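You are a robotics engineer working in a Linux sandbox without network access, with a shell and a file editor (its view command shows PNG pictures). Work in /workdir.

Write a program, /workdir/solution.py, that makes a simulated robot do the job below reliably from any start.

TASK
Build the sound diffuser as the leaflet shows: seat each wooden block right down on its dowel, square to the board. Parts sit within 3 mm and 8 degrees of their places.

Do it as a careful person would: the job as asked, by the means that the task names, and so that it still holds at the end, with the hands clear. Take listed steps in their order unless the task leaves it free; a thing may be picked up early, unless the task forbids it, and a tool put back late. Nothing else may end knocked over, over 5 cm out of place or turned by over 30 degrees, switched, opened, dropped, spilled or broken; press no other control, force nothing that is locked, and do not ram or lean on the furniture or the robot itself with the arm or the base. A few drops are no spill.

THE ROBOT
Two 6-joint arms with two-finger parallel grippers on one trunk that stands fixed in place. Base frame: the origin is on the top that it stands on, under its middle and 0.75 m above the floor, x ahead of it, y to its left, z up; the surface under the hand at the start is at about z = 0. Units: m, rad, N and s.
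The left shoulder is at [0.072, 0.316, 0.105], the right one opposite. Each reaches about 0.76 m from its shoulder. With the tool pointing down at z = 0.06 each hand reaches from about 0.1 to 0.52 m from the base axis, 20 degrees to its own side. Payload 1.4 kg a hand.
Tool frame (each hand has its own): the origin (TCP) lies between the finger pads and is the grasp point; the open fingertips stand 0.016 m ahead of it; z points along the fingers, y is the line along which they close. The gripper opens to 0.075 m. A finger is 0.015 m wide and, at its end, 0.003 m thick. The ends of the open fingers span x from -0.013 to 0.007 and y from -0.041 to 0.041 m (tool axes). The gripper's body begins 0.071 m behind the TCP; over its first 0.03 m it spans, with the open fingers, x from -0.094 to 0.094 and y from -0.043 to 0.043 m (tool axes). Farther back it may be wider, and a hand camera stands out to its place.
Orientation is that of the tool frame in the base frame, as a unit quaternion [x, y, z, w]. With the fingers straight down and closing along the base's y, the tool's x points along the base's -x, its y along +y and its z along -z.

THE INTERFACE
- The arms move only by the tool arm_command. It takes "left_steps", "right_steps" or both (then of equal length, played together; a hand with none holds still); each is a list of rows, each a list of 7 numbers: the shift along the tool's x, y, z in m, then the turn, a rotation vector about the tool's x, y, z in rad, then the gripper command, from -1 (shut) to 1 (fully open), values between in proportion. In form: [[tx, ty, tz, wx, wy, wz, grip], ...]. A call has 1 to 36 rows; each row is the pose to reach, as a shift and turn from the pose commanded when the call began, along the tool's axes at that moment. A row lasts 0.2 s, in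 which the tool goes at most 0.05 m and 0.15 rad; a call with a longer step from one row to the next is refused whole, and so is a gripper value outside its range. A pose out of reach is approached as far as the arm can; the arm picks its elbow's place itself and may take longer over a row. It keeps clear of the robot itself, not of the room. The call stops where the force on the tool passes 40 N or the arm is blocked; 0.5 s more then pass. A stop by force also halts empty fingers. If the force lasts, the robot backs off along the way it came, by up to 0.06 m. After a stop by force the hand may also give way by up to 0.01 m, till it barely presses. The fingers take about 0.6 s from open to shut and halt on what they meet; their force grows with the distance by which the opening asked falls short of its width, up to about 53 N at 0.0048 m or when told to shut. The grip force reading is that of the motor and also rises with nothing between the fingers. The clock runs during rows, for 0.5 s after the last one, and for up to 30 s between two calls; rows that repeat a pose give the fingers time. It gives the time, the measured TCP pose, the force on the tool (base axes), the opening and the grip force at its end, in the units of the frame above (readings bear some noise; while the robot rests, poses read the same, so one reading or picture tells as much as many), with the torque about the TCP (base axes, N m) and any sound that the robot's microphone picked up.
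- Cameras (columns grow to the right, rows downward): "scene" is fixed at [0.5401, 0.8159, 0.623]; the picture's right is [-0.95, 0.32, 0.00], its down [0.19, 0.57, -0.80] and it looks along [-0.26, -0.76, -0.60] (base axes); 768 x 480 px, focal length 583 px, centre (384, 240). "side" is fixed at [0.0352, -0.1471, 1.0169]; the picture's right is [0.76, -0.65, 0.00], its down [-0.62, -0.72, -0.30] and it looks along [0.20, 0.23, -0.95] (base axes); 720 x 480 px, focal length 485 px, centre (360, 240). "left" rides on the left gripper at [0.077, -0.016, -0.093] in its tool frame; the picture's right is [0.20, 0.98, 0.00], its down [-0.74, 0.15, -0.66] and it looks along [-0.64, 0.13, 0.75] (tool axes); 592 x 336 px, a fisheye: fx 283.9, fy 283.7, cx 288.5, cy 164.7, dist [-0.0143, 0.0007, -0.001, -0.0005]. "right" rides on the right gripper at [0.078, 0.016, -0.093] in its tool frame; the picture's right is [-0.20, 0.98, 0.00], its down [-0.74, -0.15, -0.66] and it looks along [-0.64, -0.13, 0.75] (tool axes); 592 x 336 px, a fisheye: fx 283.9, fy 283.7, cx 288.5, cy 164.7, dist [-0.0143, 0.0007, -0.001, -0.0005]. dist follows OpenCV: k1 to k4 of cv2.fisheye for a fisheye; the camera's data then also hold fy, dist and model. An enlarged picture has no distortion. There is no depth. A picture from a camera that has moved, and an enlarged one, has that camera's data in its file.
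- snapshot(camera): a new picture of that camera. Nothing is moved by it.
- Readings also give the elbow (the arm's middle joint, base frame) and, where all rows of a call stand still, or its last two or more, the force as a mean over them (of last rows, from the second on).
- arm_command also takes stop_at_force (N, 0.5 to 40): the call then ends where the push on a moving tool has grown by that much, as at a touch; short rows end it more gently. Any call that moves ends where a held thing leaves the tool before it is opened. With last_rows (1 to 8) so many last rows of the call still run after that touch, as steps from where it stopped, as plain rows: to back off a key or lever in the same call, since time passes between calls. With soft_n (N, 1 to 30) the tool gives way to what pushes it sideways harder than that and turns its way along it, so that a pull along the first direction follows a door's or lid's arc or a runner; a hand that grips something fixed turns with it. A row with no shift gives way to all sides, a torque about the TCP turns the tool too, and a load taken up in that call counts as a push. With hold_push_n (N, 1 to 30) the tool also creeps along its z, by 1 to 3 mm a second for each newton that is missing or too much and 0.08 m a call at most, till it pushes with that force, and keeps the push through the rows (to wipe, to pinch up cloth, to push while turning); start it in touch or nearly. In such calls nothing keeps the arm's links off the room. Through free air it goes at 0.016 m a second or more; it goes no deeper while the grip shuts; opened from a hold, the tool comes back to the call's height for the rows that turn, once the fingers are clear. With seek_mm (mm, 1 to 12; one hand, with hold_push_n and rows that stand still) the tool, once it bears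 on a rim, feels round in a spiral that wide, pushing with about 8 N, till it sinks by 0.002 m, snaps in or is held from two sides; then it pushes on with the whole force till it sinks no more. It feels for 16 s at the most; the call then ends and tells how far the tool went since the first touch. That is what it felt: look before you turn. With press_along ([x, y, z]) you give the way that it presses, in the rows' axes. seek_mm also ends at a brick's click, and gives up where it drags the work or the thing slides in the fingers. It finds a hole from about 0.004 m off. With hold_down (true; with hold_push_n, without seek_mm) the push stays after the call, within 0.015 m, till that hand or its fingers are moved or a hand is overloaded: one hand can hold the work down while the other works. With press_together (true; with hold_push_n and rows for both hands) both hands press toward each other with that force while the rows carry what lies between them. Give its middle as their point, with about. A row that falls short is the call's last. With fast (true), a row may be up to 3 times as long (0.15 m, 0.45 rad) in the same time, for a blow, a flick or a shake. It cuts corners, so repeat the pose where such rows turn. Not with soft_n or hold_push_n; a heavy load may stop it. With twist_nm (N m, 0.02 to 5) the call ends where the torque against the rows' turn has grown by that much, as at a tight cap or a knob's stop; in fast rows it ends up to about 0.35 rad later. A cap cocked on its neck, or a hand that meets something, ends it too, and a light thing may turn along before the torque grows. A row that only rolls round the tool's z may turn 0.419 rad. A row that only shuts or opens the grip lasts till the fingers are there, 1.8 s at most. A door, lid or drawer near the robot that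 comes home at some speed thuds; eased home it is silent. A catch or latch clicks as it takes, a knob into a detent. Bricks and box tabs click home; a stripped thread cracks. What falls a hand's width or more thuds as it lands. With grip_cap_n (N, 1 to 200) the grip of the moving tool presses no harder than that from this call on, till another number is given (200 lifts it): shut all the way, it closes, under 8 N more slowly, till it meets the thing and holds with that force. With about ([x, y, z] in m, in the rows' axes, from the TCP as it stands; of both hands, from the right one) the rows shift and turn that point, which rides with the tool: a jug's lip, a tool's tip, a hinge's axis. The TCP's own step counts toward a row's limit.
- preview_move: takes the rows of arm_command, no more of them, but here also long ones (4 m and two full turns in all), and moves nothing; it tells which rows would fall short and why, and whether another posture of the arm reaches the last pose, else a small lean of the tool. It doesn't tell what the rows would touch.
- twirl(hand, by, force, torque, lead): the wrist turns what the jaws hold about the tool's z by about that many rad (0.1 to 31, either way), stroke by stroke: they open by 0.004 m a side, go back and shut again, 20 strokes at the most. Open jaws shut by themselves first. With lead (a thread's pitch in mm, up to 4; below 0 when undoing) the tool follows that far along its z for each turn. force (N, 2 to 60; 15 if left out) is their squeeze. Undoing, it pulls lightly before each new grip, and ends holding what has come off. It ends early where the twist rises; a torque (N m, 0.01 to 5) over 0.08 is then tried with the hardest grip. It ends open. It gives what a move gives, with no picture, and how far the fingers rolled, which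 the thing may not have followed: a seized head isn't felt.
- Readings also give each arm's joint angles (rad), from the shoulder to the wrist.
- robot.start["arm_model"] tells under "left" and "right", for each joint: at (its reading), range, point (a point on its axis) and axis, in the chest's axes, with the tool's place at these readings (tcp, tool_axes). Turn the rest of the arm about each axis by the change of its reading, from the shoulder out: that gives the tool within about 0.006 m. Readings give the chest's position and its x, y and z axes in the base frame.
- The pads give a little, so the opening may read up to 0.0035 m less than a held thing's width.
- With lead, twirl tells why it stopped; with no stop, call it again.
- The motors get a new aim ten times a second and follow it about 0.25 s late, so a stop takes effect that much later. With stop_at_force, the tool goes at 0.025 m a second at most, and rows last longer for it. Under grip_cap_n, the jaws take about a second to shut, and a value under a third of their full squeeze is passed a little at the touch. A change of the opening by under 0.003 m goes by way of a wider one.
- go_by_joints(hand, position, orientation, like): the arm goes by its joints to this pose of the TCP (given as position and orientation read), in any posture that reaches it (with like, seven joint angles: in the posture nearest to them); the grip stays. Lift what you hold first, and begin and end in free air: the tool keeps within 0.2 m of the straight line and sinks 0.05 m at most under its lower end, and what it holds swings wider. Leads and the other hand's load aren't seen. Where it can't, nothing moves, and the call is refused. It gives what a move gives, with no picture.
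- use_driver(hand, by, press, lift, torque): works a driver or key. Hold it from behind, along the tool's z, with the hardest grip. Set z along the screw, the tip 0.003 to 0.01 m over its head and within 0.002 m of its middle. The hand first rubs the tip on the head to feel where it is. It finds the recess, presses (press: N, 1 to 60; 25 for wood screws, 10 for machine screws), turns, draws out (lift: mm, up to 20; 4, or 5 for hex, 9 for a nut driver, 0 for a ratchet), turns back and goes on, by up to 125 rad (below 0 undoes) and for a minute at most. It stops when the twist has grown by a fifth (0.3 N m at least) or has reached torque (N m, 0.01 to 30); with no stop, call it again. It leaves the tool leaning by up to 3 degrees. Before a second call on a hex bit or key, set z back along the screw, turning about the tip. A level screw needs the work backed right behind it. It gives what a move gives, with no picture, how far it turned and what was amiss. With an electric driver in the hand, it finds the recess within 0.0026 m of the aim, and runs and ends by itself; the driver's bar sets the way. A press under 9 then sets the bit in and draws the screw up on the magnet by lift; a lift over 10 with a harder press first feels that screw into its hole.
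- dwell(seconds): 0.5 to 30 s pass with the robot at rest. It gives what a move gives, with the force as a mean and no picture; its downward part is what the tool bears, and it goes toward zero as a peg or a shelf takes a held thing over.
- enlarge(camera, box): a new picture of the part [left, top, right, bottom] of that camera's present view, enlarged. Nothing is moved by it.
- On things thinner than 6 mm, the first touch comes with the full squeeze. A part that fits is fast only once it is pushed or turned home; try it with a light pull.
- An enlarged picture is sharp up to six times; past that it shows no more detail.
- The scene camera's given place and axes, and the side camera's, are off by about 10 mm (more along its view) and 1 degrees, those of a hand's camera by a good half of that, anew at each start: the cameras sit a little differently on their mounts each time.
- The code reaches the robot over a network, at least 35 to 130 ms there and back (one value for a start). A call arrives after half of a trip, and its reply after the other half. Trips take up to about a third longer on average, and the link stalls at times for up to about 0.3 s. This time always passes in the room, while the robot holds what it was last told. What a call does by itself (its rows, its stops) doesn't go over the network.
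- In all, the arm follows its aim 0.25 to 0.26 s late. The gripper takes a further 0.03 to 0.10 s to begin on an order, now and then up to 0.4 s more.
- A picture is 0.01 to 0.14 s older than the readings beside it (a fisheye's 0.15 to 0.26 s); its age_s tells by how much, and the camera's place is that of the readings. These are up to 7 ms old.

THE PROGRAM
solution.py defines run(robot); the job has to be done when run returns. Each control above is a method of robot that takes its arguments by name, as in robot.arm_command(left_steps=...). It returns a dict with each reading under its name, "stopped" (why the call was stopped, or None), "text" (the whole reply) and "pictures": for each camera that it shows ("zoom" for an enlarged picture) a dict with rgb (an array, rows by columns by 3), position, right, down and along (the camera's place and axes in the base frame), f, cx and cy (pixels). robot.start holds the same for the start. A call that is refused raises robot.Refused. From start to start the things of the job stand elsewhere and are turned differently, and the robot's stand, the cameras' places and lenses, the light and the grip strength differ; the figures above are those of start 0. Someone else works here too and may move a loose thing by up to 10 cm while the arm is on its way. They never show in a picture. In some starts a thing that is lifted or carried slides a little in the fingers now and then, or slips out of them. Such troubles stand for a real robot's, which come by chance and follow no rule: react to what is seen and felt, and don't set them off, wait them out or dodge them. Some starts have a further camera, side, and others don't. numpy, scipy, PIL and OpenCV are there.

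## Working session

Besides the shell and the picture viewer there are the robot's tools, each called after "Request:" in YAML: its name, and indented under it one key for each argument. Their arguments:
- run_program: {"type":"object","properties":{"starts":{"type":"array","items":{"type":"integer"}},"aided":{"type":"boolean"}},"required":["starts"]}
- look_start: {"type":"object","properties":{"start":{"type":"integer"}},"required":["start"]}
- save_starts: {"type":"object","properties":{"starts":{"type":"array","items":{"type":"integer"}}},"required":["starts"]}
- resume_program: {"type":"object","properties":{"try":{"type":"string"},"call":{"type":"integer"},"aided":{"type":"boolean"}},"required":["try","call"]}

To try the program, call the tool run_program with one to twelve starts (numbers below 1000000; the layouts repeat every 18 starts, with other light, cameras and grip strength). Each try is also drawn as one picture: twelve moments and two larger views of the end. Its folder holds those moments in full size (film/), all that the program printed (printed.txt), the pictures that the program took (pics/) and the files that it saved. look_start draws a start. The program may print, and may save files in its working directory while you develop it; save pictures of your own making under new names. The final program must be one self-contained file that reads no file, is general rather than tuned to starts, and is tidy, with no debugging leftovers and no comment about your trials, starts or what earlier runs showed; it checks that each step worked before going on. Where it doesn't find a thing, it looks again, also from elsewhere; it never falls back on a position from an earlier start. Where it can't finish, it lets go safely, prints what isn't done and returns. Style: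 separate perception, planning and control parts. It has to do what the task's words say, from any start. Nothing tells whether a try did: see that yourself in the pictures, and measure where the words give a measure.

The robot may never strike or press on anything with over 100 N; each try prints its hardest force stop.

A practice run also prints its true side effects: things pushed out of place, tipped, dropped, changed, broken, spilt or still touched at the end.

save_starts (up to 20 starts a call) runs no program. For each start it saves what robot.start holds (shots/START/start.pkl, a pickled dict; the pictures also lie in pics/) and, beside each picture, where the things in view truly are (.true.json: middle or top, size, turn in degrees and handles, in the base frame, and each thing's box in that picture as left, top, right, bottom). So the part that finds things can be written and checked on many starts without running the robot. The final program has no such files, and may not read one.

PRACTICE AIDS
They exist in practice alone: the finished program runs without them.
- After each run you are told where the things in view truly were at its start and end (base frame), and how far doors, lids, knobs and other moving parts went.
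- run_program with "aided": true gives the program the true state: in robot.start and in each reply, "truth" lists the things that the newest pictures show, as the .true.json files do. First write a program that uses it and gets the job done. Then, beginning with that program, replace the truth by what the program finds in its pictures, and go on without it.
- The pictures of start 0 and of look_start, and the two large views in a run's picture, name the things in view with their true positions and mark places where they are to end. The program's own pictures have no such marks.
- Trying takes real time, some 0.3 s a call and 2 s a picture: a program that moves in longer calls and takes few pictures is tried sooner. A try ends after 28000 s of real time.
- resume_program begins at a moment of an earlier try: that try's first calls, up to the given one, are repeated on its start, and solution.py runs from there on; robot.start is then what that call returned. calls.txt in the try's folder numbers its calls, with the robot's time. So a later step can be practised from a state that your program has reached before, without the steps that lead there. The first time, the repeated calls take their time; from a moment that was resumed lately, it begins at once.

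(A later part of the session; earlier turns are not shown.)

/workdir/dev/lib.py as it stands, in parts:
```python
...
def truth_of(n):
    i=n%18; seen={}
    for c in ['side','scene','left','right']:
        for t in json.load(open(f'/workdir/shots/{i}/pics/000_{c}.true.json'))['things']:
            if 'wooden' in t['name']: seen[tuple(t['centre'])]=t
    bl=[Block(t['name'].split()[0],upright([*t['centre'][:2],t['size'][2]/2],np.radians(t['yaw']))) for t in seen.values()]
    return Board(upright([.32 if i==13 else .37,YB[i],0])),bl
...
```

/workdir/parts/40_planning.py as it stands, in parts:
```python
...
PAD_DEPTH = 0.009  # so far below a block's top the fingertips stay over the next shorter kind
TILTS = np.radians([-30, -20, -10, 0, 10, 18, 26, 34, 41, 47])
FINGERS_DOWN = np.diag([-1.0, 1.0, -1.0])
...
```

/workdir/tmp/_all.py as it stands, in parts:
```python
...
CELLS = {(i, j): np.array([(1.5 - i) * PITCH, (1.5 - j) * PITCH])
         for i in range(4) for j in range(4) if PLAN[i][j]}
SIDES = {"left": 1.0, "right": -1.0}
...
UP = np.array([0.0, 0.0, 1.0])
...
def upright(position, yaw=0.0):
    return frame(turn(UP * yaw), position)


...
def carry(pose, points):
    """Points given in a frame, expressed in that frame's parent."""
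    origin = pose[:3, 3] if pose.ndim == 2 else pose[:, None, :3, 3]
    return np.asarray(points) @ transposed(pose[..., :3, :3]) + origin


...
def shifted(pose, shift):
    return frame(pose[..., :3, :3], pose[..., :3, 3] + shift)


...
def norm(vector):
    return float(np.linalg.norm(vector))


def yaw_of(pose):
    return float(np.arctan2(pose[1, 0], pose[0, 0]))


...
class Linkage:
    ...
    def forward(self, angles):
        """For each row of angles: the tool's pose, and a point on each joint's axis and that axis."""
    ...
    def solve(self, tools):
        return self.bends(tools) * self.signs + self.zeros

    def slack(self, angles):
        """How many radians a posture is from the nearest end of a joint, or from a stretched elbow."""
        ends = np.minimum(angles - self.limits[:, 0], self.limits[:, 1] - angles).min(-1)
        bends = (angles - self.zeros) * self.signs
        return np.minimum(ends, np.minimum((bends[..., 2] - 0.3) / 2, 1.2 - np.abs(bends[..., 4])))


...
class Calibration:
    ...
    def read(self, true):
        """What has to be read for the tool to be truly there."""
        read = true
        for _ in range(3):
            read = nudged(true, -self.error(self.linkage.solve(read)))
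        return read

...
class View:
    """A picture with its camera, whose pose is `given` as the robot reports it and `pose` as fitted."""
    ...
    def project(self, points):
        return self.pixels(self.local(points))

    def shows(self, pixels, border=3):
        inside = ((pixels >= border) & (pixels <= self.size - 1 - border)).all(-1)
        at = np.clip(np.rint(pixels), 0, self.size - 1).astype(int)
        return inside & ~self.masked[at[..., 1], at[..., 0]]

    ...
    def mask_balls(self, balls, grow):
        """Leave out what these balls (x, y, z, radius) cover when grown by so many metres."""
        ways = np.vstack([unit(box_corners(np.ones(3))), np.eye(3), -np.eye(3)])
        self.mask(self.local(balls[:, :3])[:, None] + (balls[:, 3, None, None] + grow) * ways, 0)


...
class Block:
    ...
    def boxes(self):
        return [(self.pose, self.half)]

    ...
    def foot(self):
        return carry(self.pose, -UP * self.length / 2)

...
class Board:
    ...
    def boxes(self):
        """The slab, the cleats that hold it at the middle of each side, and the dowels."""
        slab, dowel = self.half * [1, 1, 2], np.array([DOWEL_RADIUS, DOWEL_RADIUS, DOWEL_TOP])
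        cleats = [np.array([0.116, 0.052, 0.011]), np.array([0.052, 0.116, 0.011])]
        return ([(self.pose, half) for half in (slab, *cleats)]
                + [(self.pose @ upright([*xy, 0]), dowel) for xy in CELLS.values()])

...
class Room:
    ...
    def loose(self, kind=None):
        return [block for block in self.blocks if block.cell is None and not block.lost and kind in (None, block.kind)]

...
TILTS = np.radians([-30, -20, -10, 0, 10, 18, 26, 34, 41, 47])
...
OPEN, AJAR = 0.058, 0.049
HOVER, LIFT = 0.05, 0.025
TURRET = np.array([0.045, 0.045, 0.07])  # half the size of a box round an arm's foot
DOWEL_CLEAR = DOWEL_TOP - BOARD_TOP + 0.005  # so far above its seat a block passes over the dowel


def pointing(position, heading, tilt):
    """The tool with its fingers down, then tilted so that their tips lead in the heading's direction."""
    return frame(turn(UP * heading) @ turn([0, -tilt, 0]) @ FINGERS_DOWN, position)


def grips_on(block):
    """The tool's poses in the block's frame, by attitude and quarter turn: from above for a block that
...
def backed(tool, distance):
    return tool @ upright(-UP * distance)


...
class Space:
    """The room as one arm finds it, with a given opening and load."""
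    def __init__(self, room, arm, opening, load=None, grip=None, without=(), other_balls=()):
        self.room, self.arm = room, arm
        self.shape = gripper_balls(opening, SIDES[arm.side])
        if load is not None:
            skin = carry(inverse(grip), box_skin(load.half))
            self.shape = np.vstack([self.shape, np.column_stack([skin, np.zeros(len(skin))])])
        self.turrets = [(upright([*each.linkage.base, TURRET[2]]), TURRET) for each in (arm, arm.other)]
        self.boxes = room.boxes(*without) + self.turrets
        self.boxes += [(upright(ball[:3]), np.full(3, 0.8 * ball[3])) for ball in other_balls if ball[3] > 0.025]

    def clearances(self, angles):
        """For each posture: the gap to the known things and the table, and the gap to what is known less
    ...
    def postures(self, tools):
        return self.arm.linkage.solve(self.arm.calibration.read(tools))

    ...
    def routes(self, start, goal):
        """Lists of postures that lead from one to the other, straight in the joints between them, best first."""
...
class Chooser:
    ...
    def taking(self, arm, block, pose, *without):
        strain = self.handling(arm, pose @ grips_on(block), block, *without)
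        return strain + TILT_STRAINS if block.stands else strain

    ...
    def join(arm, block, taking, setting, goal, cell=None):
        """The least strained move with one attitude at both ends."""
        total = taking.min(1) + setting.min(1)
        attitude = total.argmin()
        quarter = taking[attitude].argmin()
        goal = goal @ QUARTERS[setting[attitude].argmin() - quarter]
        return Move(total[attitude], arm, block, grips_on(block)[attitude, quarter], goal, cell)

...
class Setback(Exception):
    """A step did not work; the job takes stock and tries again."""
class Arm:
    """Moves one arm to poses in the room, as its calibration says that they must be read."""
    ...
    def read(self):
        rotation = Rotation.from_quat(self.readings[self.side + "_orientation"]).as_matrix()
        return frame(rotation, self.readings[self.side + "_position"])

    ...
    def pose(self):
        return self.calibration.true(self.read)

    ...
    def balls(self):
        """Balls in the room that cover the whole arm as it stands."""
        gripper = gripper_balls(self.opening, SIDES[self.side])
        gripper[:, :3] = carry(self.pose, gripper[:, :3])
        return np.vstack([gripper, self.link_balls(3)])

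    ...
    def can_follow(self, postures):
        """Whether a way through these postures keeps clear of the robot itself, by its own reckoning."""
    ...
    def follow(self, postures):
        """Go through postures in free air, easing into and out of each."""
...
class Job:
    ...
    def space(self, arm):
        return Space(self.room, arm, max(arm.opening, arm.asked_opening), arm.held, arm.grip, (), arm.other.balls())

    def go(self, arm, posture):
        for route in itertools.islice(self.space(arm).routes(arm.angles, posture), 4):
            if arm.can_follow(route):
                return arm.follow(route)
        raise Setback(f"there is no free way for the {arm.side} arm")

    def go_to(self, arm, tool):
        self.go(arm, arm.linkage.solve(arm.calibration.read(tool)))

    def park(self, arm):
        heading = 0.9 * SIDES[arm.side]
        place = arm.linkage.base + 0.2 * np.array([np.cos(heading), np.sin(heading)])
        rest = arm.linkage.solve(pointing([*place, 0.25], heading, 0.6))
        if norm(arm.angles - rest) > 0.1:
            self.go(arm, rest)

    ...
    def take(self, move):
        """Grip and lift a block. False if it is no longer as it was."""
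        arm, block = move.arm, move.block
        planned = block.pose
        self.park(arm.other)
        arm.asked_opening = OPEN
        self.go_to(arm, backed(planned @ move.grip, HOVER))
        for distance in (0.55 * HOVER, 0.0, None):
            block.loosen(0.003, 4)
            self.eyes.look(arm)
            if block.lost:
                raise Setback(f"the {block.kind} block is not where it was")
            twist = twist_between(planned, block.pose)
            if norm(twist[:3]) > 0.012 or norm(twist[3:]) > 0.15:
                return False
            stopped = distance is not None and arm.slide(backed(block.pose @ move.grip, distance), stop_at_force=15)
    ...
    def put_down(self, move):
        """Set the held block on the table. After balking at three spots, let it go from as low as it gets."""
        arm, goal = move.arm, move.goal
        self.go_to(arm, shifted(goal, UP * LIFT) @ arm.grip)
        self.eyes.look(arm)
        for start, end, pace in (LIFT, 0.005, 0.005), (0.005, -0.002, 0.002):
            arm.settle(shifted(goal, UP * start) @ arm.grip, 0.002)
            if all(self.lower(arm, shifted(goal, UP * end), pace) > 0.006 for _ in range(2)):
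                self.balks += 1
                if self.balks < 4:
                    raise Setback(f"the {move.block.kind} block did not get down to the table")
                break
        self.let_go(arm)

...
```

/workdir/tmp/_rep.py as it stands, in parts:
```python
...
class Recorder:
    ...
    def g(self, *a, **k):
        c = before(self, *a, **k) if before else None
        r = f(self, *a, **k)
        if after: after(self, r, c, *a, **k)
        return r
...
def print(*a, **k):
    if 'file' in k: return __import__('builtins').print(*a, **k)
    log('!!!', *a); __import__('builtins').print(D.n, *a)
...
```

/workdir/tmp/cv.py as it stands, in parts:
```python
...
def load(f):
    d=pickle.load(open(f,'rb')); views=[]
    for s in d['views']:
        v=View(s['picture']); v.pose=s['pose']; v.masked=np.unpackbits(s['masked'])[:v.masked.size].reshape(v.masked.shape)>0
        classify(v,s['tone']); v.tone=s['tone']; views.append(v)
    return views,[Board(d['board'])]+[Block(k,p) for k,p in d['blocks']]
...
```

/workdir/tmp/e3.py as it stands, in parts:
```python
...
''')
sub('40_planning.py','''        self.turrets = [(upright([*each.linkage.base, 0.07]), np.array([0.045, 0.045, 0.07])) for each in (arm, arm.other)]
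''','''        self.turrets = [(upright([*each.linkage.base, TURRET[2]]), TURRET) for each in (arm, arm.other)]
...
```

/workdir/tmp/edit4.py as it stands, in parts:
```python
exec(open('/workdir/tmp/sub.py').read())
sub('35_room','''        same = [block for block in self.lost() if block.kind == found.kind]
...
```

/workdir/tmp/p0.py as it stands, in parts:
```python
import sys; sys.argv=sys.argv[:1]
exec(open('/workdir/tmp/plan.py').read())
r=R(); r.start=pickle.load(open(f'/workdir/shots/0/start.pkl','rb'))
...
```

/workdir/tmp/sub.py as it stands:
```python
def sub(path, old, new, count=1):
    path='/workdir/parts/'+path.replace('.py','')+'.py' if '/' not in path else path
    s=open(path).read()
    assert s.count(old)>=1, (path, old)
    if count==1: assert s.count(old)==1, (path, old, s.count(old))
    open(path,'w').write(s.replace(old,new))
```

View /workdir/tmp/a.png

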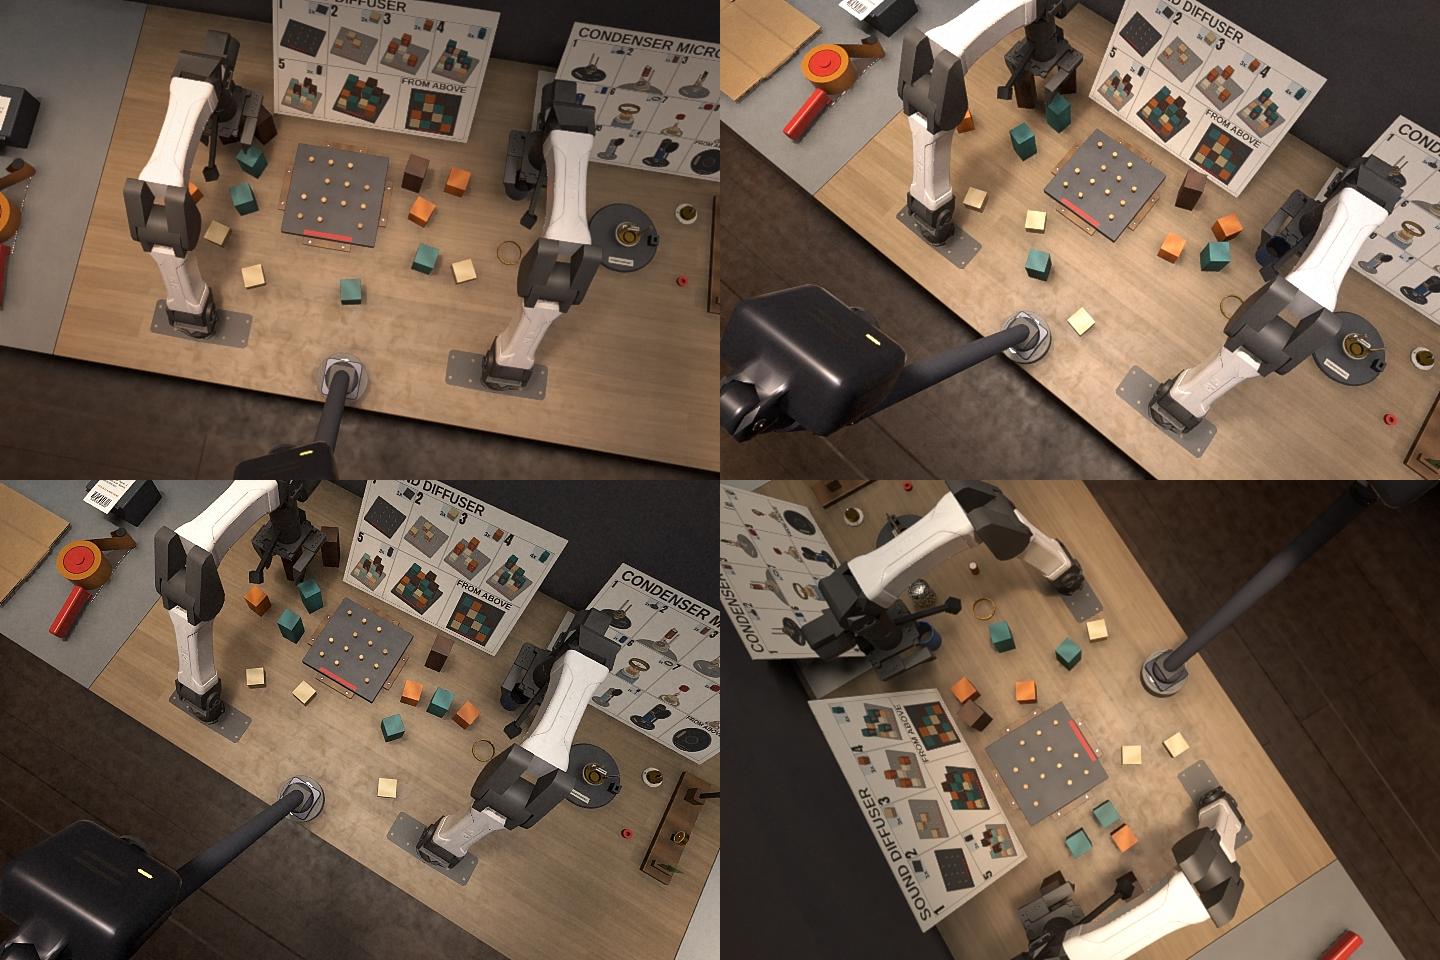

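```bash
cd /workdir; cat tmp/plan.py; cat > tmp/park.py <<'E'
exec(open('/workdir/dev/lib.py').read())
class Rb: pass
res={}
for d in sorted(glob.glob('shots/*/start.pkl'),key=lambda f:int(f.split('/')[1]))[:40]:
    st=pickle.load(open(d,'rb')); n=int(d.split('/')[1])
    if n==0:
        rd=dict(st); arms=[Arm(None,s,rd) for s in SIDES]
    board,bl=truth_of(n); pts=np.array([b.top for b in bl]+[carry(board.pose,np.r_[xy,.03]) for xy in CELLS.values()])
    for key in ((.9,.2,.25,.6),(.9,.3,.25,.6),(1.2,.3,.25,.6),(1.5,.3,.25,.6),(1.5,.32,.25,.6),(1.2,.32,.28,.7),(1.8,.3,.25,.6),(.9,.3,.35,.9)):
        h,out,z,tilt=key
        for a in arms:
            hd=h*SIDES[a.side]; T=pointing([*a.linkage.base+out*np.array([np.cos(hd),np.sin(hd)]),z],hd,tilt)
            rd[a.side+'_position']=T[:3,3]; rd[a.side+'_orientation']=Rotation.from_matrix(T[:3,:3]).as_quat()
        if n==0: print(key,arms[0].angles,arms[0].linkage.forward(arms[0].angles)[1][0,2],arms[0].linkage.slack(arms[0].angles))
        for c in 'scene','side':
            if c not in st['pictures']: continue
            v=View(st['pictures'][c]); a0=v.shows(v.project(pts)).mean()
            for a in arms: v.mask_balls(a.balls(),.015)
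            res.setdefault((key,c),[]).append(v.shows(v.project(pts)).mean())
    if n<18: print(n,np.round(st['pictures']['scene']['position'],2),end=' ')
for k,v in res.items(): print(k,len(v),np.percentile(v,[0,10,50]),np.mean(v).round(2))
E
python3 tmp/park.py
```

```text
import sys; sys.path.insert(0,'/workdir/dev')
from lib import *
class R: pass
def setpose(arm,tool):
    arm.readings[arm.side+'_position']=tool[:3,3]; arm.readings[arm.side+'_orientation']=Rotation.from_matrix(tool[:3,:3]).as_quat()
for n in map(int,sys.argv[1:]):
    r=R(); r.start=pickle.load(open(f'/workdir/shots/{n}/start.pkl','rb'))
    t0=time.time(); job=Job(r); room=job.room
    room.board,room.blocks=truth_of(n); room.clutter.free[:]=True
    yb=room.board.pose[1,3]; xb=room.board.pose[0,3]
    P=room.clutter.places
    for x,y,rad,h in ((.08,-.375,.03,.065),(.04,-.465,.03,.07),(-.09,-.465,.015,.03),(.03,-.58,.07,.13)):
        room.clutter.free[(np.hypot(P[...,0]-xb-x,P[...,1]-yb-y)<rad)&(P[...,2]<h)]=False
    room.clutter.free[(P[...,0]>xb+.15)&(P[...,1]<yb+.15)&(P[...,2]<.15)]=False
    room.clutter.settle(room.bodies())
    def park(arm):
        h=.9*SIDES[arm.side]; setpose(arm,pointing([*arm.linkage.base+.2*np.array([np.cos(h),np.sin(h)]),.25],h,.6)); arm.readings[arm.side+'_grip_width']=OPEN; arm.asked_opening=OPEN
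    for a in job.arms: park(a)
    out=[]; worst=1
    for kind in LENGTHS:
        for _ in range(12):
            if not room.loose(kind): break
            m=job.chooser.next_move(kind)
            if m is None: out.append('NONE'); break
            a=m.arm; park(a.other); b=m.block
            def route(tool):
                global worst
                sp=job.space(a); q=next(sp.routes(a.angles,a.linkage.solve(tool)),None); setpose(a,tool)
                if q is None: return 'X'
                qs=np.vstack([s+np.outer(np.linspace(0,1,20),e-s) for s,e in zip(q,q[1:])]); g=sp.clearances(qs)[0].min(); worst=min(worst,g)
                return str(len(q)-1)
            r1=route(backed(b.pose@m.grip,HOVER)); setpose(a,shifted(b.pose@m.grip,UP*LIFT))
            room.blocks.remove(b); a.held,a.grip=b,m.grip; a.readings[a.side+'_grip_width']=.04; a.asked_opening=0
            r2=route(shifted(m.goal,way_in(room,b,m.cell)[0] if m.cell else UP*LIFT)@m.grip)
            b.pose,b.cell=m.goal,m.cell; room.blocks.append(b); a.held=None; setpose(a,backed(b.pose@m.grip,.7*HOVER)); a.readings[a.side+'_grip_width']=AJAR; a.asked_opening=OPEN
            out.append(f"{a.side[0]}{np.degrees(np.arccos(-m.grip[2,2]))*np.sign(-m.grip[2,0]):.0f}{'' if m.cell else 'R'}:{m.strain:.1f}/{r1}{r2}")
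    print(n,len(room.seated()),f'{time.time()-t0:.0f}s gap {worst*1000:.0f}',' '.join(out),len(job.arms[0].lookouts),flush=True)
(0.9, 0.2, 0.25, 0.6) [-0.9   -0.516  1.746  1.312  1.571 -0.   ] [-0.008  0.214  0.335] 0.22420193683551748
(0.9, 0.3, 0.25, 0.6) [-0.9   -0.179  1.546  1.175  1.571 -0.   ] [0.043 0.279 0.365] 0.36123670333707714
(1.2, 0.3, 0.25, 0.6) [-1.2   -0.179  1.546  1.175  1.571 -0.   ] [0.05  0.275 0.365] 0.3612367033370769
(1.5, 0.3, 0.25, 0.6) [-1.5   -0.179  1.546  1.175  1.571 -0.   ] [0.058 0.273 0.365] 0.36123670333707736
(1.5, 0.32, 0.25, 0.6) [-1.5   -0.108  1.487  1.163  1.571 -0.   ] [0.059 0.292 0.368] 0.3731104774309284
(1.2, 0.32, 0.28, 0.7) [-1.2   -0.151  1.438  1.154  1.571 -0.   ] [0.053 0.282 0.366] 0.3819008982761558
(1.8, 0.3, 0.25, 0.6) [-1.8   -0.179  1.546  1.175  1.571 -0.   ] [0.066 0.274 0.365] 0.36123670333707736
(0.9, 0.3, 0.35, 0.9) [-0.9   -0.247  1.303  1.185  1.571 -0.   ] [0.032 0.265 0.361] 0.3505160591220877
0 [0.54 0.82 0.62] 1 [ 0.44 -0.78  1.11] 2 [-0.46  1.    1.22] 3 [-0.49  1.    1.33] 4 [-0.27 -0.36  0.82] 5 [-0.31 -0.72  0.96] 6 [-0.07 -0.32  0.88] 7 [-0.11 -0.31  0.88] 8 [ 0.59 -0.41  0.79] 9 [-0.07 -0.39  0.91] 10 [0.28 0.56 0.86] 11 [-0.22 -0.33  0.79] 12 [0.09 0.55 0.89] 13 [-0.18 -0.35  0.88] 14 [ 0.01 -0.42  0.87] 15 [-0.63 -1.07  1.08] 16 [-0.19 -0.35  0.78] 17 [-0.78  1.25  1.56] ((0.9, 0.2, 0.25, 0.6), 'scene') 18 [0.192 0.231 0.885] 0.74
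((0.9, 0.2, 0.25, 0.6), 'side') 18 [1. 1. 1.] 1.0
((0.9, 0.3, 0.25, 0.6), 'scene') 18 [0.192 0.269 0.904] 0.77
((0.9, 0.3, 0.25, 0.6), 'side') 18 [0.962 1.    1.   ] 1.0
((1.2, 0.3, 0.25, 0.6), 'scene') 18 [0.192 0.246 0.923] 0.77
((1.2, 0.3, 0.25, 0.6), 'side') 18 [0.962 1.    1.   ] 1.0
((1.5, 0.3, 0.25, 0.6), 'scene') 18 [0.269 0.296 0.942] 0.77
((1.5, 0.3, 0.25, 0.6), 'side') 18 [0.962 1.    1.   ] 1.0
((1.5, 0.32, 0.25, 0.6), 'scene') 18 [0.308 0.308 0.942] 0.78
((1.5, 0.32, 0.25, 0.6), 'side') 18 [0.962 1.    1.   ] 1.0
((1.2, 0.32, 0.28, 0.7), 'scene') 18 [0.231 0.258 0.923] 0.78
((1.2, 0.32, 0.28, 0.7), 'side') 18 [0.962 1.    1.   ] 1.0
((1.8, 0.3, 0.25, 0.6), 'scene') 18 [0.115 0.373 0.942] 0.79
((1.8, 0.3, 0.25, 0.6), 'side') 18 [0.923 1.    1.   ] 1.0
((0.9, 0.3, 0.35, 0.9), 'scene') 18 [0.269 0.323 0.865] 0.77
((0.9, 0.3, 0.35, 0.9), 'side') 18 [1. 1. 1.] 1.0
```

```bash
cd /workdir; python3 - <<'E'
exec(open('/workdir/tmp/sub.py').read())
sub('60_job','''        heading = 0.9 * SIDES[arm.side]
        place = arm.linkage.base + 0.2 * np.array([np.cos(heading), np.sin(heading)])
        rest = arm.linkage.solve(pointing([*place, 0.25], heading, 0.6))
''','''        """Turn the arm outward, with its upper arm upright over its foot."""
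        heading = 0.9 * SIDES[arm.side]
        place = arm.linkage.base + 0.32 * np.array([np.cos(heading), np.sin(heading)])
        rest = arm.linkage.solve(pointing([*place, 0.26], heading, 0.6))
''')
sub('40_planning','''TURRET = np.array([0.045, 0.045, 0.07])  # half the size of a box round an arm's foot
''','''TURRET = np.array([0.045, 0.045, 0.07])  # half the size of a box round an arm's foot
PARKED_ELBOW = np.array([0.08, 0.08, 0.12])  # and of one round its elbow when it is out of the way
''')
sub('40_planning','''        self.boxes = room.boxes(*without) + self.turrets
''','''        self.boxes = room.boxes(*without) + self.turrets + [(upright([*arm.other.linkage.base, 0.32]), PARKED_ELBOW)]
''')
sub('60_job','''    def go(self, arm, posture):
        for route in itertools.islice(self.space(arm).routes(arm.angles, posture), 4):
            if arm.can_follow(route):
                return arm.follow(route)
        raise Setback(f"there is no free way for the {arm.side} arm")

    def go_to(self, arm, tool):
        self.go(arm, arm.linkage.solve(arm.calibration.read(tool)))
''','''    def go(self, arm, posture, *onward):
        """Go to a posture, provided that the arm can also go on from there to the further ones."""
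        for route in itertools.islice(self.space(arm).routes(arm.angles, posture), 4):
            if arm.can_follow(np.array([*route, *onward])):
                return arm.follow(route)
        raise Setback(f"there is no free way for the {arm.side} arm")

    def go_to(self, arm, *tools):
        self.go(arm, *arm.linkage.solve(arm.calibration.read(np.array(tools))))
''')
sub('60_job','''        self.go_to(arm, backed(planned @ move.grip, HOVER))
''','''        self.go_to(arm, backed(planned @ move.grip, HOVER), planned @ move.grip)
''')
sub('60_job','''        self.go_to(arm, shifted(goal, UP * LIFT) @ arm.grip)
''','''        self.go_to(arm, shifted(goal, UP * LIFT) @ arm.grip, goal @ arm.grip)
''')
E
sed -i 's/+\.2\*np.array(\[np.cos(h),np.sin(h)\]),.25\]/+.32*np.array([np.cos(h),np.sin(h)]),.26]/' tmp/plan.py; python3 -c "exec(open('/workdir/dev/lib.py').read())"; export OMP_NUM_THREADS=1 OPENBLAS_NUM_THREADS=1; (python3 tmp/plan.py 13 14 11 3 0 1 2 4 5 > tmp/o0.txt 2>&1 &) ; timeout 570 python3 tmp/plan.py 6 7 8 9 10 12 15 16 17 > tmp/o1.txt 2>&1; sleep 10; cat tmp/o0.txt tmp/o1.txt | cut -c1-260
```

```text
13 13 5s gap 12 l26:0.6/12 r26:2.4/32 r18:0.1/12 l18:0.0/12 l18:0.0/13 r18:0.0/12 l18:0.0/11 r18:0.0/12 r18:0.1/11 l18:0.0/13 l26:0.1/13 r18:0.3/11 l18:0.1/13 172
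14 13 4s gap 10 l18:0.1/11 r10:1.6/12 l-10:3.7/21 l18:0.0/12 l18:0.0/33 r18:0.0/11 l18:0.0/12 l34:1.5/13 r18:0.1/11 l18:0.0/13 l26:0.1/13 r26:0.5/11 l18:0.0/12 171
11 13 5s gap 12 r18:0.1/12 l18:0.1/11 l-30R:12.5/22 l18:0.1/22 l18:0.0/12 l0:1.7/13 r18:0.0/12 l18:0.0/13 l18:0.0/13 l18:0.1/23 r18:0.0/13 l26:0.1/13 r26:0.5/12 l18:0.0/12 171
3 13 6s gap 9 l10:0.1/12 l18:0.1/12 l-20:7.1/22 l18:0.1/12 l18:0.0/23 r18:0.1/12 l18:0.0/13 l18:0.0/13 r18:0.1/11 l18:0.0/13 l26:0.1/13 r26:0.5/11 l18:0.0/12 170
0 13 5s gap 10 l18:0.1/12 l18:0.1/22 l-20:4.5/23 l18:0.0/12 l18:0.0/23 r18:0.0/12 l18:0.1/12 l18:0.0/22 l18:0.1/23 l0:1.6/12 l26:0.1/13 l18:0.3/23 l18:0.0/23 171
1 13 4s gap 12 l18:0.1/13 l18:0.1/11 r10:0.6/11 l26:0.1/13 r18:0.0/12 r18:0.0/11 l26:0.1/12 r18:0.0/12 r18:0.1/11 l18:0.0/12 l41:1.1/12 r18:0.3/12 l26:0.1/12 171
2 13 4s gap 9 r18:0.1/12 l18:0.1/11 r18:0.1/12 r26:0.2/11 l26:0.1/13 r18:0.0/12 l18:0.1/12 r18:0.0/13 r18:0.1/11 l18:0.0/12 l41:1.1/22 r18:0.3/11 l26:0.1/12 170
4 13 5s gap 11 r26:0.2/13 l10:0.1/11 l18R:0.0/23 l0:1.0/11 l18:0.0/12 l18:0.0/22 r18:0.0/12 l18:0.0/13 l18:0.0/13 l18:0.1/12 r18:0.0/12 l26:0.2/13 r26:0.5/11 l18:0.0/12 171
5 13 6s gap 12 l18:0.1/11 r18:0.2/12 l-20:5.2/12 l18:0.0/12 l26:0.2/23 r34:1.8/12 l18:0.0/13 l18:0.0/13 l18:0.1/13 r18:0.0/13 l26:0.1/13 r26:0.5/12 l18:0.0/12 170
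6 13 5s gap 12 l10:0.1/13 r18:0.2/11 l18:0.1/12 l18:0.0/12 l18:0.0/13 r18:0.0/12 l18:0.0/13 l18:0.0/13 l18:0.1/13 r18:0.0/12 l26:0.1/12 r26:0.5/11 l18:0.0/12 170
7 13 5s gap 11 l18:0.1/12 l18:0.1/32 l0:0.6/33 l18:0.0/12 l18:0.0/22 l18:0.0/11 l18:0.1/13 l18:0.0/12 l18:0.1/23 l18:0.0/23 l26:0.1/13 l18:0.3/23 l18:0.0/13 171
8 13 4s gap 11 l18:0.1/12 l26:0.3/12 l-20:3.0/32 l34:0.6/22 l18:0.0/23 r34:0.8/11 l18:0.0/12 l18:0.0/15 r26:0.2/11 l18:0.0/13 l18:0.0/13 r34:1.1/11 l18:0.0/12 170
9 13 4s gap 10 l18:0.1/32 l18:0.1/11 l34:0.8/22 l18:0.0/22 l18:0.0/11 r18:0.0/11 l18:0.0/13 l18:0.0/13 l18:0.1/12 l18:0.0/12 l26:0.8/13 r34:0.9/11 l18:0.0/12 171
10 13 5s gap 10 l18:0.1/11 r10:1.1/12 l-10:1.7/12 l18:0.0/12 l18:0.0/23 r18:0.1/13 l18:0.0/12 l18:0.0/13 l18:0.1/13 r18:0.0/12 l34:0.5/13 r26:0.5/11 l18:0.0/12 171
12 13 5s gap 12 l18:0.1/22 l18:0.1/11 l-10:2.0/23 l26:0.1/12 l18:0.0/23 r34:0.6/12 l18:0.0/13 l18:0.0/13 r18:0.1/11 l18:0.0/13 l34:0.5/13 r26:0.5/12 l18:0.0/12 172
15 13 5s gap 11 r18:0.1/13 r18:0.2/22 l18:0.1/13 r18:0.0/12 l18:0.0/13 r18:0.0/13 r26:0.1/11 r10:0.1/12 r18:0.1/23 r18:0.0/12 r41:1.2/13 r18:0.3/21 l34:1.2/12 171
16 13 4s gap 12 l0:1.0/11 r18:0.2/13 l10:0.5/13 l26:0.5/13 l18:0.0/23 r18:0.0/12 l18:0.0/13 l18:0.0/13 l18:0.1/12 l18:0.0/13 l26:0.1/13 r26:0.5/12 l18:0.0/12 171
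17 13 7s gap 7 l26:0.6/13 r18:0.1/11 r18R:0.0/12 r34:1.0/12 r26:0.3/22 r18:0.0/12 l18:0.0/13 l18:0.1/12 r18:0.0/13 r18:0.1/12 l10:0.1/13 l41:1.1/13 r18:0.3/11 l26:0.1/12 170
```

```bash
cd /workdir; cat > tmp/plan2.py <<'E'
src=open('/workdir/tmp/plan.py').read(); exec(src[:src.index('    out=[]')]+'''
    for b in room.loose('short'):
        best={}
        for size in (.08,.001):
            import lib; lib.PARKED_ELBOW[:]=[size,size,.12]
            for a in job.arms:
                s=job.chooser.taking(a,b,b.pose); k=np.argsort(s.ravel())[:3]
                best[size,a.side[0]]=' '.join('%d/%d:%.1f'%(np.degrees(TILTS[i//4]),i%4,s.ravel()[i]) for i in k if np.isfinite(s.ravel()[i]))
        lib.PARKED_ELBOW[:]=[.08,.08,.12]
        if min(np.min(job.chooser.taking(a,b,b.pose)) for a in job.arms)>1: print(n,b.pose[:2,3],best)
''')
E
python3 tmp/plan2.py 11 3 5 0 14 8 13 10 12; for r in runs/016_start47 runs/023_start57 runs/022_start68 runs/016_start50 runs/016_start39 runs/024_start0 runs/013_start32; do echo == $r; grep "TAKE.*short\|!!!" $r/log.txt | cut -c1-130 | head -7; done
```

```text
11 [0.15 0.27] {(0.08, 'l'): '', (0.08, 'r'): '', (0.001, 'l'): '', (0.001, 'r'): ''}
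3 [0.163 0.278] {(0.08, 'l'): '-20/2:5.7 -20/1:7.1 -29/1:8.1', (0.08, 'r'): '', (0.001, 'l'): '-20/2:5.7 -20/1:7.1 -29/1:8.1', (0.001, 'r'): ''}
5 [0.164 0.315] {(0.08, 'l'): '-29/2:3.3 -20/2:3.8 -10/2:6.9', (0.08, 'r'): '', (0.001, 'l'): '-29/2:3.3 -20/2:3.8 -10/2:6.9', (0.001, 'r'): ''}
0 [0.15  0.382] {(0.08, 'l'): '-29/2:2.8 -20/2:3.2 -10/2:4.1', (0.08, 'r'): '', (0.001, 'l'): '-29/2:2.8 -20/2:3.2 -10/2:4.1', (0.001, 'r'): ''}
14 [0.175 0.266] {(0.08, 'l'): '-10/0:3.6 -20/0:4.8 0/0:5.0', (0.08, 'r'): '41/2:3.9 47/2:3.9', (0.001, 'l'): '-10/0:3.6 -20/0:4.8 0/0:5.0', (0.001, 'r'): '41/2:3.9 47/2:3.9 34/2:4.8'}
8 [0.183 0.283] {(0.08, 'l'): '-20/1:1.6 -10/1:3.0 0/1:3.6', (0.08, 'r'): '', (0.001, 'l'): '-20/1:1.6 -10/1:3.0 0/1:3.6', (0.001, 'r'): ''}
13 [ 0.071 -0.161] {(0.08, 'l'): '', (0.08, 'r'): '26/0:2.3', (0.001, 'l'): '', (0.001, 'r'): '26/0:2.3'}
10 [0.18  0.246] {(0.08, 'l'): '-10/1:1.0 -20/1:1.4 0/1:1.9', (0.08, 'r'): '41/2:1.8 34/2:3.9', (0.001, 'l'): '-10/1:1.0 -20/1:1.4 0/1:1.9', (0.001, 'r'): '41/2:1.8 34/2:3.9'}
12 [0.193 0.324] {(0.08, 'l'): '-10/0:1.3 -20/0:1.4 0/0:1.7', (0.08, 'r'): '', (0.001, 'l'): '-10/0:1.3 -20/0:1.4 0/0:1.7', (0.001, 'r'): ''}
== runs/016_start47
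[55 108s] === TAKE right short [154.8 277.6   0. ] [ -0.   -0.  -43.8] tilt 47  to (1, 1) strain 3.1 heading 1
[84 189s] === TAKE right short [ 167.7 -130.5    0. ] [  0.    0.  -36.9] tilt 18  to (2, 2) strain 0.1 heading 91
[110 227s] === TAKE left short [256.7 235.6  -0. ] [ -0.    0.  -25.5] tilt 18  to (3, 0) strain 0.1 heading 1
[420 715s] !!! All thirteen blocks are seated.
== runs/023_start57
[0 0s] !!! side camera hidden
[96 265s] === TAKE right short [209.4 136.9   0. ] [-0.  -0.  30.6] tilt 18  to (2, 2) strain 0.1 heading 0
[119 334s] === TAKE right short [168.8 273.3   0. ] [ 0.  -0.  19.6] tilt 47  to (3, 0) strain 3.8 heading 0
[126 347s] !!! the right hand did not get to the short block: out of reach
[127 348s] === TAKE left short [167.6 273.5   0. ] [ 0.   0.  19.2] tilt 20  to (1, 1) strain 6.8 heading 90
[176 425s] !!! the short block does not go onto its dowel
[181 434s] !!! injected drop
== runs/022_start68
[54 113s] === TAKE left short [ 169.7 -202.1   -0. ] [ 0.   0.  -1.5] tilt 34  to (1, 1) strain 0.7 heading -1
[80 188s] === TAKE right short [178.9 281.3   0. ] [ 0.  -0.  13.8] tilt 34  to (2, 2) strain 2.5 heading 89
[91 215s] !!! the right hand did not get to the short block: out of reach
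[92 217s] === TAKE left short [247.7 282.5   0. ] [-0.   0.  -6.1] tilt 18  to (2, 2) strain 0.1 heading -91
[122 274s] === TAKE left short [179.3 281.1  -0. ] [ 0. -0. 14.] tilt 10  to (3, 0) strain 3.1 heading 89
[136 298s] !!! injected drop
[161 356s] === TAKE left short [255.9 183.6  20. ] [-56.1  11.5 -40.1] tilt 45 FALLEN z [-0.98, 0.21, -0.0] goal z [0.0, 0.0, 1.0]
== runs/016_start50
[54 108s] === TAKE left short [ 165.9 -209.6   -0. ] [-0.   0.  -1.2] tilt 34  to (1, 1) strain 1.2 heading -1
[84 186s] === TAKE right short [175.6 273.4   0. ] [-0.   0.  13.5] tilt 34  to (2, 2) strain 3.2 heading 89
[95 212s] !!! the right hand did not get to the short block: out of reach
[96 213s] === TAKE left short [244.8 274.6   0. ] [ 0.   0.  -5.9] tilt 18  to (2, 2) strain 0.1 heading -91
[125 266s] === TAKE left short [176.3 273.   -0. ] [-0.   0.  13.8] tilt 10  to (3, 0) strain 3.3 heading 89
[414 724s] !!! the longest block left the left hand
[515 920s] !!! the longest block left the left hand
== runs/016_start39
[55 113s] === TAKE right short [203.6 138.5  -0. ] [-0.  -0.  30.5] tilt 18  to (2, 2) strain 0.1 heading 90
[76 178s] === TAKE left short [ 92.3 -71.4  -0. ] [  0.    0.  -11.3] tilt 10  to (1, 1) strain 0.1 heading -0
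[106 233s] === TAKE right short [163.2 274.9  -0. ] [ 0.  -0.  19.4] tilt 47  to (3, 0) strain 5.1 heading -0
[117 261s] !!! the right hand did not get to the short block: out of reach
[118 262s] === TAKE left short [163.5 275.8  -0. ] [ 0.  -0.  19.2] tilt 20  to (3, 0) strain 6.8 heading -90
[425 781s] !!! All thirteen blocks are seated.
== runs/024_start0
== runs/013_start32
[56 115s] === TAKE left short [240.4 272.6  -0. ] [-0.   0.  -5.7] tilt 18  to (1, 1) strain 0.1 heading -0
[78 178s] === TAKE right short [172.4 271.2   0. ] [ 0.   0.  14.1] tilt 34  to (2, 2) strain 0.9 heading 90
[89 205s] !!! the right hand met something beside the short block
[90 206s] === TAKE left short [172.4 272.5   0. ] [ 0.   0.  13.8] tilt 10  to (2, 2) strain 1.9 heading -90
[120 261s] === TAKE left short [ 163.8 -211.     0. ] [ 0.   0.  -1.5] tilt 26  to (3, 0) strain 0.4 heading -0
[127 272s] !!! the left hand met something beside the short block
[128 274s] === TAKE right short [ 163.8 -211.9   -0. ] [-0.  -0.  -0.9] tilt 10  to (3, 0) strain 1.4 heading 180grep: runs/024_start0/log.txt: No such file or directory
```

```bash
cd /workdir; cat > tmp/plan3.py <<'E'
src=open('/workdir/tmp/plan.py').read(); exec(src[:src.index('    out=[]')]+'''
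    b=min(room.loose('short'),key=lambda b:min(norm(b.pose[:2,3]-a.linkage.base) for a in job.arms))
    print(n,b.pose[:2,3],np.degrees(yaw_of(b.pose)),[(o.kind,o.pose[:2,3]) for o in room.blocks if o is not b and norm(o.pose[:2,3]-b.pose[:2,3])<.15])
    for a in job.arms:
        T=(b.pose@grips_on(b)).reshape(-1,4,4); sp=Space(room,a,OPEN,without=(b,)); q=sp.postures(T); sl=a.linkage.slack(q); g,v=sp.clearances(q)
        sp2=Space(room,a,OPEN,without=room.blocks); g2,_=sp2.clearances(q); tk=job.chooser.taking(a,b,b.pose).ravel()
        for i in np.flatnonzero(sl>0): print('  ',a.side,'%d/%d'%(np.degrees(TILTS[i//4]),i%4),'slack %.2f gap %.0f (no blocks %.0f) vague %.0f strain %.1f'%(sl[i],1000*g[i],1000*g2[i],1000*v[i],tk[i]),q[i].round(2))
''')
E
python3 tmp/plan3.py 11; ls runs/011_start23 tmp/self3.pkl; cat tmp/self3.py | head -30; cat tmp/probe.py
```

```text
11 [0.15 0.27] -43.99999999999999 [('short', array([0.251, 0.227])), ('medium', array([0.174, 0.367]))]
   left -29/0 slack 0.34 gap -7 (no blocks 8) vague -45 strain inf [ 0.57  0.11  2.35  1.19  1.67 -0.17]
   left -29/1 slack 0.39 gap -24 (no blocks 11) vague -5 strain inf [-0.32 -0.    2.47  1.15  1.34  0.42]
   left -29/2 slack 0.17 gap -59 (no blocks -59) vague -79 strain inf [-1.55 -0.72  2.88  1.36  1.2   0.75]
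   left -29/3 slack 0.34 gap -29 (no blocks -29) vague -49 strain inf [ 1.54 -0.33  2.71  1.14  1.94 -0.73]
   left -20/0 slack 0.40 gap -3 (no blocks -3) vague -51 strain inf [ 0.55 -0.08  2.43  1.13  1.64 -0.21]
   left -20/1 slack 0.42 gap -12 (no blocks 11) vague -17 strain inf [-0.26 -0.2   2.53  1.12  1.39  0.52]
   left -20/2 slack 0.12 gap -56 (no blocks -56) vague -76 strain inf [-1.13 -0.98  2.83  1.41  1.24  1.22]
   left -20/3 slack 0.34 gap -24 (no blocks -24) vague -51 strain inf [ 1.37 -0.55  2.72  1.17  1.86 -0.94]
   left -10/0 slack 0.45 gap -13 (no blocks -13) vague -63 strain inf [ 0.51 -0.29  2.51  1.09  1.61 -0.25]
   left -10/1 slack 0.43 gap -0 (no blocks 7) vague -30 strain inf [-0.16 -0.4   2.58  1.1   1.47  0.64]
   left -10/2 slack 0.15 gap -57 (no blocks -57) vague -77 strain inf [-0.49 -1.07  2.78  1.38  1.4   1.89]
   left -10/3 slack 0.33 gap -27 (no blocks -27) vague -51 strain inf [ 1.12 -0.71  2.71  1.2   1.73 -1.21]
   left 0/0 slack 0.47 gap -27 (no blocks -27) vague -66 strain inf [ 0.46 -0.51  2.59  1.06  1.57 -0.31]
   left 0/1 slack 0.43 gap -4 (no blocks -4) vague -40 strain inf [-0.01 -0.58  2.62  1.1   1.57  0.79]
   left 0/3 slack 0.30 gap -28 (no blocks -28) vague -54 strain inf [ 0.79 -0.78  2.69  1.23  1.57 -1.55]
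   left 10/0 slack 0.40 gap -38 (no blocks -38) vague -58 strain inf [ 0.37 -0.73  2.66  1.05  1.5  -0.39]
   left 10/1 slack 0.40 gap -15 (no blocks -15) vague -49 strain inf [ 0.21 -0.73  2.66  1.12  1.72  1.01]
   left 10/3 slack 0.16 gap -24 (no blocks -24) vague -53 strain inf [ 0.44 -0.73  2.66  1.27  1.41 -1.9 ]
   left 18/0 slack 0.35 gap -29 (no blocks -29) vague -49 strain inf [ 0.25 -0.91  2.71  1.07  1.42 -0.49]
   left 18/1 slack 0.37 gap -24 (no blocks -24) vague -53 strain inf [ 0.45 -0.8   2.68  1.16  1.87  1.23]
   left 26/0 slack 0.30 gap -35 (no blocks -35) vague -55 strain inf [ 0.06 -1.08  2.75  1.11  1.28 -0.65]
   left 26/1 slack 0.31 gap -27 (no blocks -27) vague -54 strain inf [ 0.72 -0.79  2.69  1.22  2.02  1.52]
   left 34/0 slack 0.28 gap -41 (no blocks -41) vague -61 strain inf [-0.27 -1.17  2.78  1.2   1.07 -0.95]
   left 34/1 slack 0.21 gap -26 (no blocks -26) vague -51 strain inf [ 1.   -0.69  2.69  1.3   2.15  1.85]
   left 41/0 slack 0.18 gap -47 (no blocks -47) vague -67 strain inf [-0.7  -1.1   2.8   1.36  0.86 -1.43]
   left 47/0 slack 0.03 gap -52 (no blocks -52) vague -72 strain inf [-1.08 -0.9   2.82  1.51  0.79 -1.97]
   right -29/0 slack 0.02 gap -7 (no blocks 5) vague -4 strain inf [1.22 1.04 0.84 1.04 1.1  2.04]
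   right 34/1 slack 0.13 gap -60 (no blocks -60) vague -46 strain inf [1.48 1.   0.79 0.87 1.93 0.59]
   right 41/1 slack 0.27 gap -42 (no blocks -42) vague -50 strain inf [1.5  0.87 1.07 0.61 2.01 0.57]
   right 41/2 slack 0.03 gap -7 (no blocks -7) vague -27 strain inf [ 1.29  1.1   0.61  1.04  0.95 -0.96]
   right 47/1 slack 0.36 gap -26 (no blocks -26) vague -45 strain inf [1.53 0.8  1.25 0.41 2.08 0.54]
   right 47/2 slack 0.15 gap 2 (no blocks 2) vague -18 strain inf [ 1.26  1.01  0.83  0.85  0.86 -0.94]
tmp/self3.pkl
import sys,re; sys.path.insert(0,'/workdir/dev')
from lib import *
s,out=pickle.load(open('runs/011_start23/probe.pkl','rb'))
Ls={side:Linkage(s['arm_model'][side],frame_of(s['chest axes'],s['chest position'])) for side in SIDES}
good,bad=pickle.load(open('tmp/self.pkl','rb'))
good=[(side,q) for side,qs,t in out if t.startswith('every') for q in qs[10:]]+good
def pts(items):
    T=np.array([Ls[sd].forward(q)[0][0] for sd,q in items]); m=np.array([SIDES[sd] for sd,_ in items]); Q=np.array([q for _,q in items])
    return T,m,Q
Tb,mb,Qb=pts(bad); Tg,mg,Qg=pts(good)
pickle.dump((Tb,mb,Qb,Tg,mg,Qg),open('tmp/self3.pkl','wb'))
im=np.full((760,1500,3),255,np.uint8)
def plot(x0,y0,f,sc,off):
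    for T,m,Q,c,r in ((Tg,mg,Qg,(0,170,0),1),(Tb,mb,Qb,(0,0,255),2)):
        for a,b in zip(*f(T,m,Q)):
            u,v=int(off[0]+sc[0]*a),int(off[1]-sc[1]*b)
            if 0<u<500 and 0<v<380: cv2.circle(im,(x0+u,y0+v),r,c,-1)
    cv2.rectangle(im,(x0,y0),(x0+499,y0+379),(0,0,0))
plot(0,0,lambda T,m,Q:(T[:,1,3]*m,T[:,0,3]),(700,700),(120,300))
rad=lambda T,m:np.hypot(T[:,0,3]-.06,T[:,1,3]*m-.3)
plot(500,0,lambda T,m,Q:(rad(T,m),T[:,2,3]),(1300,1300),(0,370))
plot(1000,0,lambda T,m,Q:(Q[:,2],Q[:,3]),(200,120),(-150,190))
plot(0,380,lambda T,m,Q:(Q[:,5]*m,Q[:,2]),(110,200),(250,640))
plot(500,380,lambda T,m,Q:(Q[:,5]*m,Q[:,3]),(110,150),(250,280))
plot(1000,380,lambda T,m,Q:(Q[:,5]*m,(Q[:,4]-1.57)*m),(110,150),(250,190))
cv2.imwrite('tmp/a.png',im)

def run(robot):
    import re, pickle
    job = Job(robot); chance = np.random.default_rng(int(robot.start['pictures']['scene']['rgb'].sum()))
    job.room.clutter.free[:] = True; job.room.clutter.settle([])
    for arm in job.arms:
        arm.asked_opening = OPEN
        outward = unit(np.r_[arm.read[:2, 3] - arm.linkage.base, 0])
        arm.slide(nudged(arm.pose, np.r_[UP * 0.07, np.cross(outward, UP) * 0.45]), pace=0.02)
        job.park(arm)
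    out = []
    for k in range(700):
        arm = job.arms[k % 2]; space = job.space(arm); s = SIDES[arm.side]
        while True:
            own = k % 6 < 4
            xy = [chance.uniform(.04, .26), s * chance.uniform(.05, .5)] if own else [chance.uniform(.04, .26), -s * chance.uniform(.05, .4)]
            tool = pointing([*xy, chance.uniform(.025, .06) if chance.random() < .6 else chance.uniform(.06, .11)], chance.uniform(-np.pi, np.pi), chance.choice(TILTS))
            if np.isfinite(space.strain(np.array([tool, backed(tool, .025), backed(tool, HOVER)]), least=.002)).all(): break
        hover = arm.linkage.solve(backed(tool, HOVER))
        route = next(space.routes(arm.angles, hover), None)
        if route is None: continue
        lengths = np.r_[0, np.cumsum(np.linalg.norm(np.diff(route, axis=0), axis=1))]
        along = np.linspace(0, lengths[-1], 21)[1:]
        poses = arm.linkage.forward(np.column_stack([np.interp(along, lengths, j) for j in route.T]))[0]
        poses = np.concatenate([poses, [backed(tool, d) for d in np.linspace(HOVER, 0, 11)[1:]]])
        try: text = robot.preview_move(**arm.rows(arm.read, poses))['text']
        except robot.Refused as e: continue
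        out.append((arm.side, poses, text, arm.other.read))
    pickle.dump((robot.start['arm_model'], out), open('probe.pkl', 'wb'))
    print(len(out), sum('meet' in o[2] for o in out))
    print([o[2] for o in out if 'meet' in o[2]][0][:600])ls: cannot access 'runs/011_start23': No such file or directory
```

```bash
cd /workdir; sed -i 's/TILTS = np.radians(\[-30, /TILTS = np.radians([-38, -30, /' parts/40_planning.py; python3 tmp/plan2.py 11 3 5 0 14 | cut -c1-150; python3 tmp/plan3.py 11 3 | grep "left -38\|left -29\|^[0-9]"; python3 tmp/plan.py 11 3 5 0 | cut -c1-120
```

```text
11 [0.15 0.27] {(0.08, 'l'): '', (0.08, 'r'): '', (0.001, 'l'): '', (0.001, 'r'): ''}
3 [0.163 0.278] {(0.08, 'l'): '-20/2:5.7 -20/1:7.1 -29/1:8.1', (0.08, 'r'): '', (0.001, 'l'): '-20/2:5.7 -20/1:7.1 -29/1:8.1', (0.001, 'r'): ''}
5 [0.164 0.315] {(0.08, 'l'): '-29/2:3.3 -38/2:3.8 -20/2:3.8', (0.08, 'r'): '', (0.001, 'l'): '-29/2:3.3 -38/2:3.8 -20/2:3.8', (0.001, 'r'): ''}
0 [0.15  0.382] {(0.08, 'l'): '-29/2:2.8 -20/2:3.2 -38/2:3.6', (0.08, 'r'): '', (0.001, 'l'): '-29/2:2.8 -20/2:3.2 -38/2:3.6', (0.001, 'r'): ''}
14 [0.175 0.266] {(0.08, 'l'): '-10/0:3.6 -20/0:4.8 0/0:5.0', (0.08, 'r'): '41/2:3.9 47/2:3.9', (0.001, 'l'): '-10/0:3.6 -20/0:4.8 0/0:5.0', (0.001, '
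11 [0.15 0.27] -43.99999999999999 [('short', array([0.251, 0.227])), ('medium', array([0.174, 0.367]))]
   left -38/0 slack 0.29 gap -22 (no blocks 8) vague -38 strain inf [ 0.59  0.26  2.29  1.25  1.68 -0.14]
   left -38/1 slack 0.35 gap -23 (no blocks 8) vague -5 strain inf [-0.36  0.16  2.42  1.18  1.31  0.36]
   left -38/2 slack 0.16 gap -54 (no blocks -54) vague -74 strain inf [-1.73 -0.46  2.89  1.26  1.19  0.53]
   left -38/3 slack 0.36 gap -26 (no blocks -26) vague -47 strain inf [ 1.63 -0.14  2.7   1.12  1.98 -0.6 ]
   left -29/0 slack 0.34 gap -7 (no blocks 8) vague -45 strain inf [ 0.57  0.11  2.35  1.19  1.67 -0.17]
   left -29/1 slack 0.39 gap -24 (no blocks 11) vague -5 strain inf [-0.32 -0.    2.47  1.15  1.34  0.42]
   left -29/2 slack 0.17 gap -59 (no blocks -59) vague -79 strain inf [-1.55 -0.72  2.88  1.36  1.2   0.75]
   left -29/3 slack 0.34 gap -29 (no blocks -29) vague -49 strain inf [ 1.54 -0.33  2.71  1.14  1.94 -0.73]
3 [0.163 0.278] -161.0 [('short', array([0.203, 0.142]))]
   left -38/0 slack 0.17 gap -47 (no blocks -47) vague -67 strain inf [ 1.99 -0.46  2.89  1.21  2.04 -0.7 ]
   left -38/1 slack 0.34 gap 1 (no blocks 8) vague -26 strain inf [ 0.81  0.2   2.36  1.2   1.83 -0.35]
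   left -38/2 slack 0.29 gap 1 (no blocks 8) vague -9 strain inf [-0.1   0.28  2.26  1.25  1.43  0.18]
   left -38/3 slack 0.33 gap -24 (no blocks -24) vague -44 strain inf [-1.1  -0.18  2.72  1.09  1.11  0.69]
   left -29/0 slack 0.19 gap -49 (no blocks -49) vague -69 strain inf [ 1.79 -0.71  2.86  1.28  2.01 -0.95]
   left -29/1 slack 0.38 gap 11 (no blocks 11) vague -25 strain 8.1 [ 0.77  0.05  2.41  1.15  1.8  -0.41]
   left -29/2 slack 0.34 gap 5 (no blocks 11) vague -13 strain inf [-0.08  0.14  2.32  1.19  1.45  0.22]
   left -29/3 slack 0.32 gap -22 (no blocks -22) vague -43 strain inf [-0.99 -0.37  2.73  1.12  1.16  0.84]
11 13 6s gap 12 r18:0.1/12 l18:0.1/11 l-30R:12.5/22 l18:0.1/22 l18:0.0/12 l0:1.7/13 r18:0.0/12 l18:0.0/13 l18:0.0/13 l18
3 13 5s gap 9 l10:0.1/12 l18:0.1/12 l-20:7.1/22 l18:0.1/12 l18:0.0/23 r18:0.1/12 l18:0.0/13 l18:0.0/13 r18:0.1/11 l18:0.
5 13 5s gap 12 l18:0.1/11 r18:0.2/12 l-20:5.2/12 l18:0.0/12 l26:0.2/23 r34:1.8/12 l18:0.0/13 l18:0.0/13 l18:0.1/13 r18:0
0 13 5s gap 10 l18:0.1/12 l18:0.1/22 l-20:4.5/23 l18:0.0/12 l18:0.0/23 r18:0.0/12 l18:0.1/12 l18:0.0/22 l18:0.1/23 l0:1.
```

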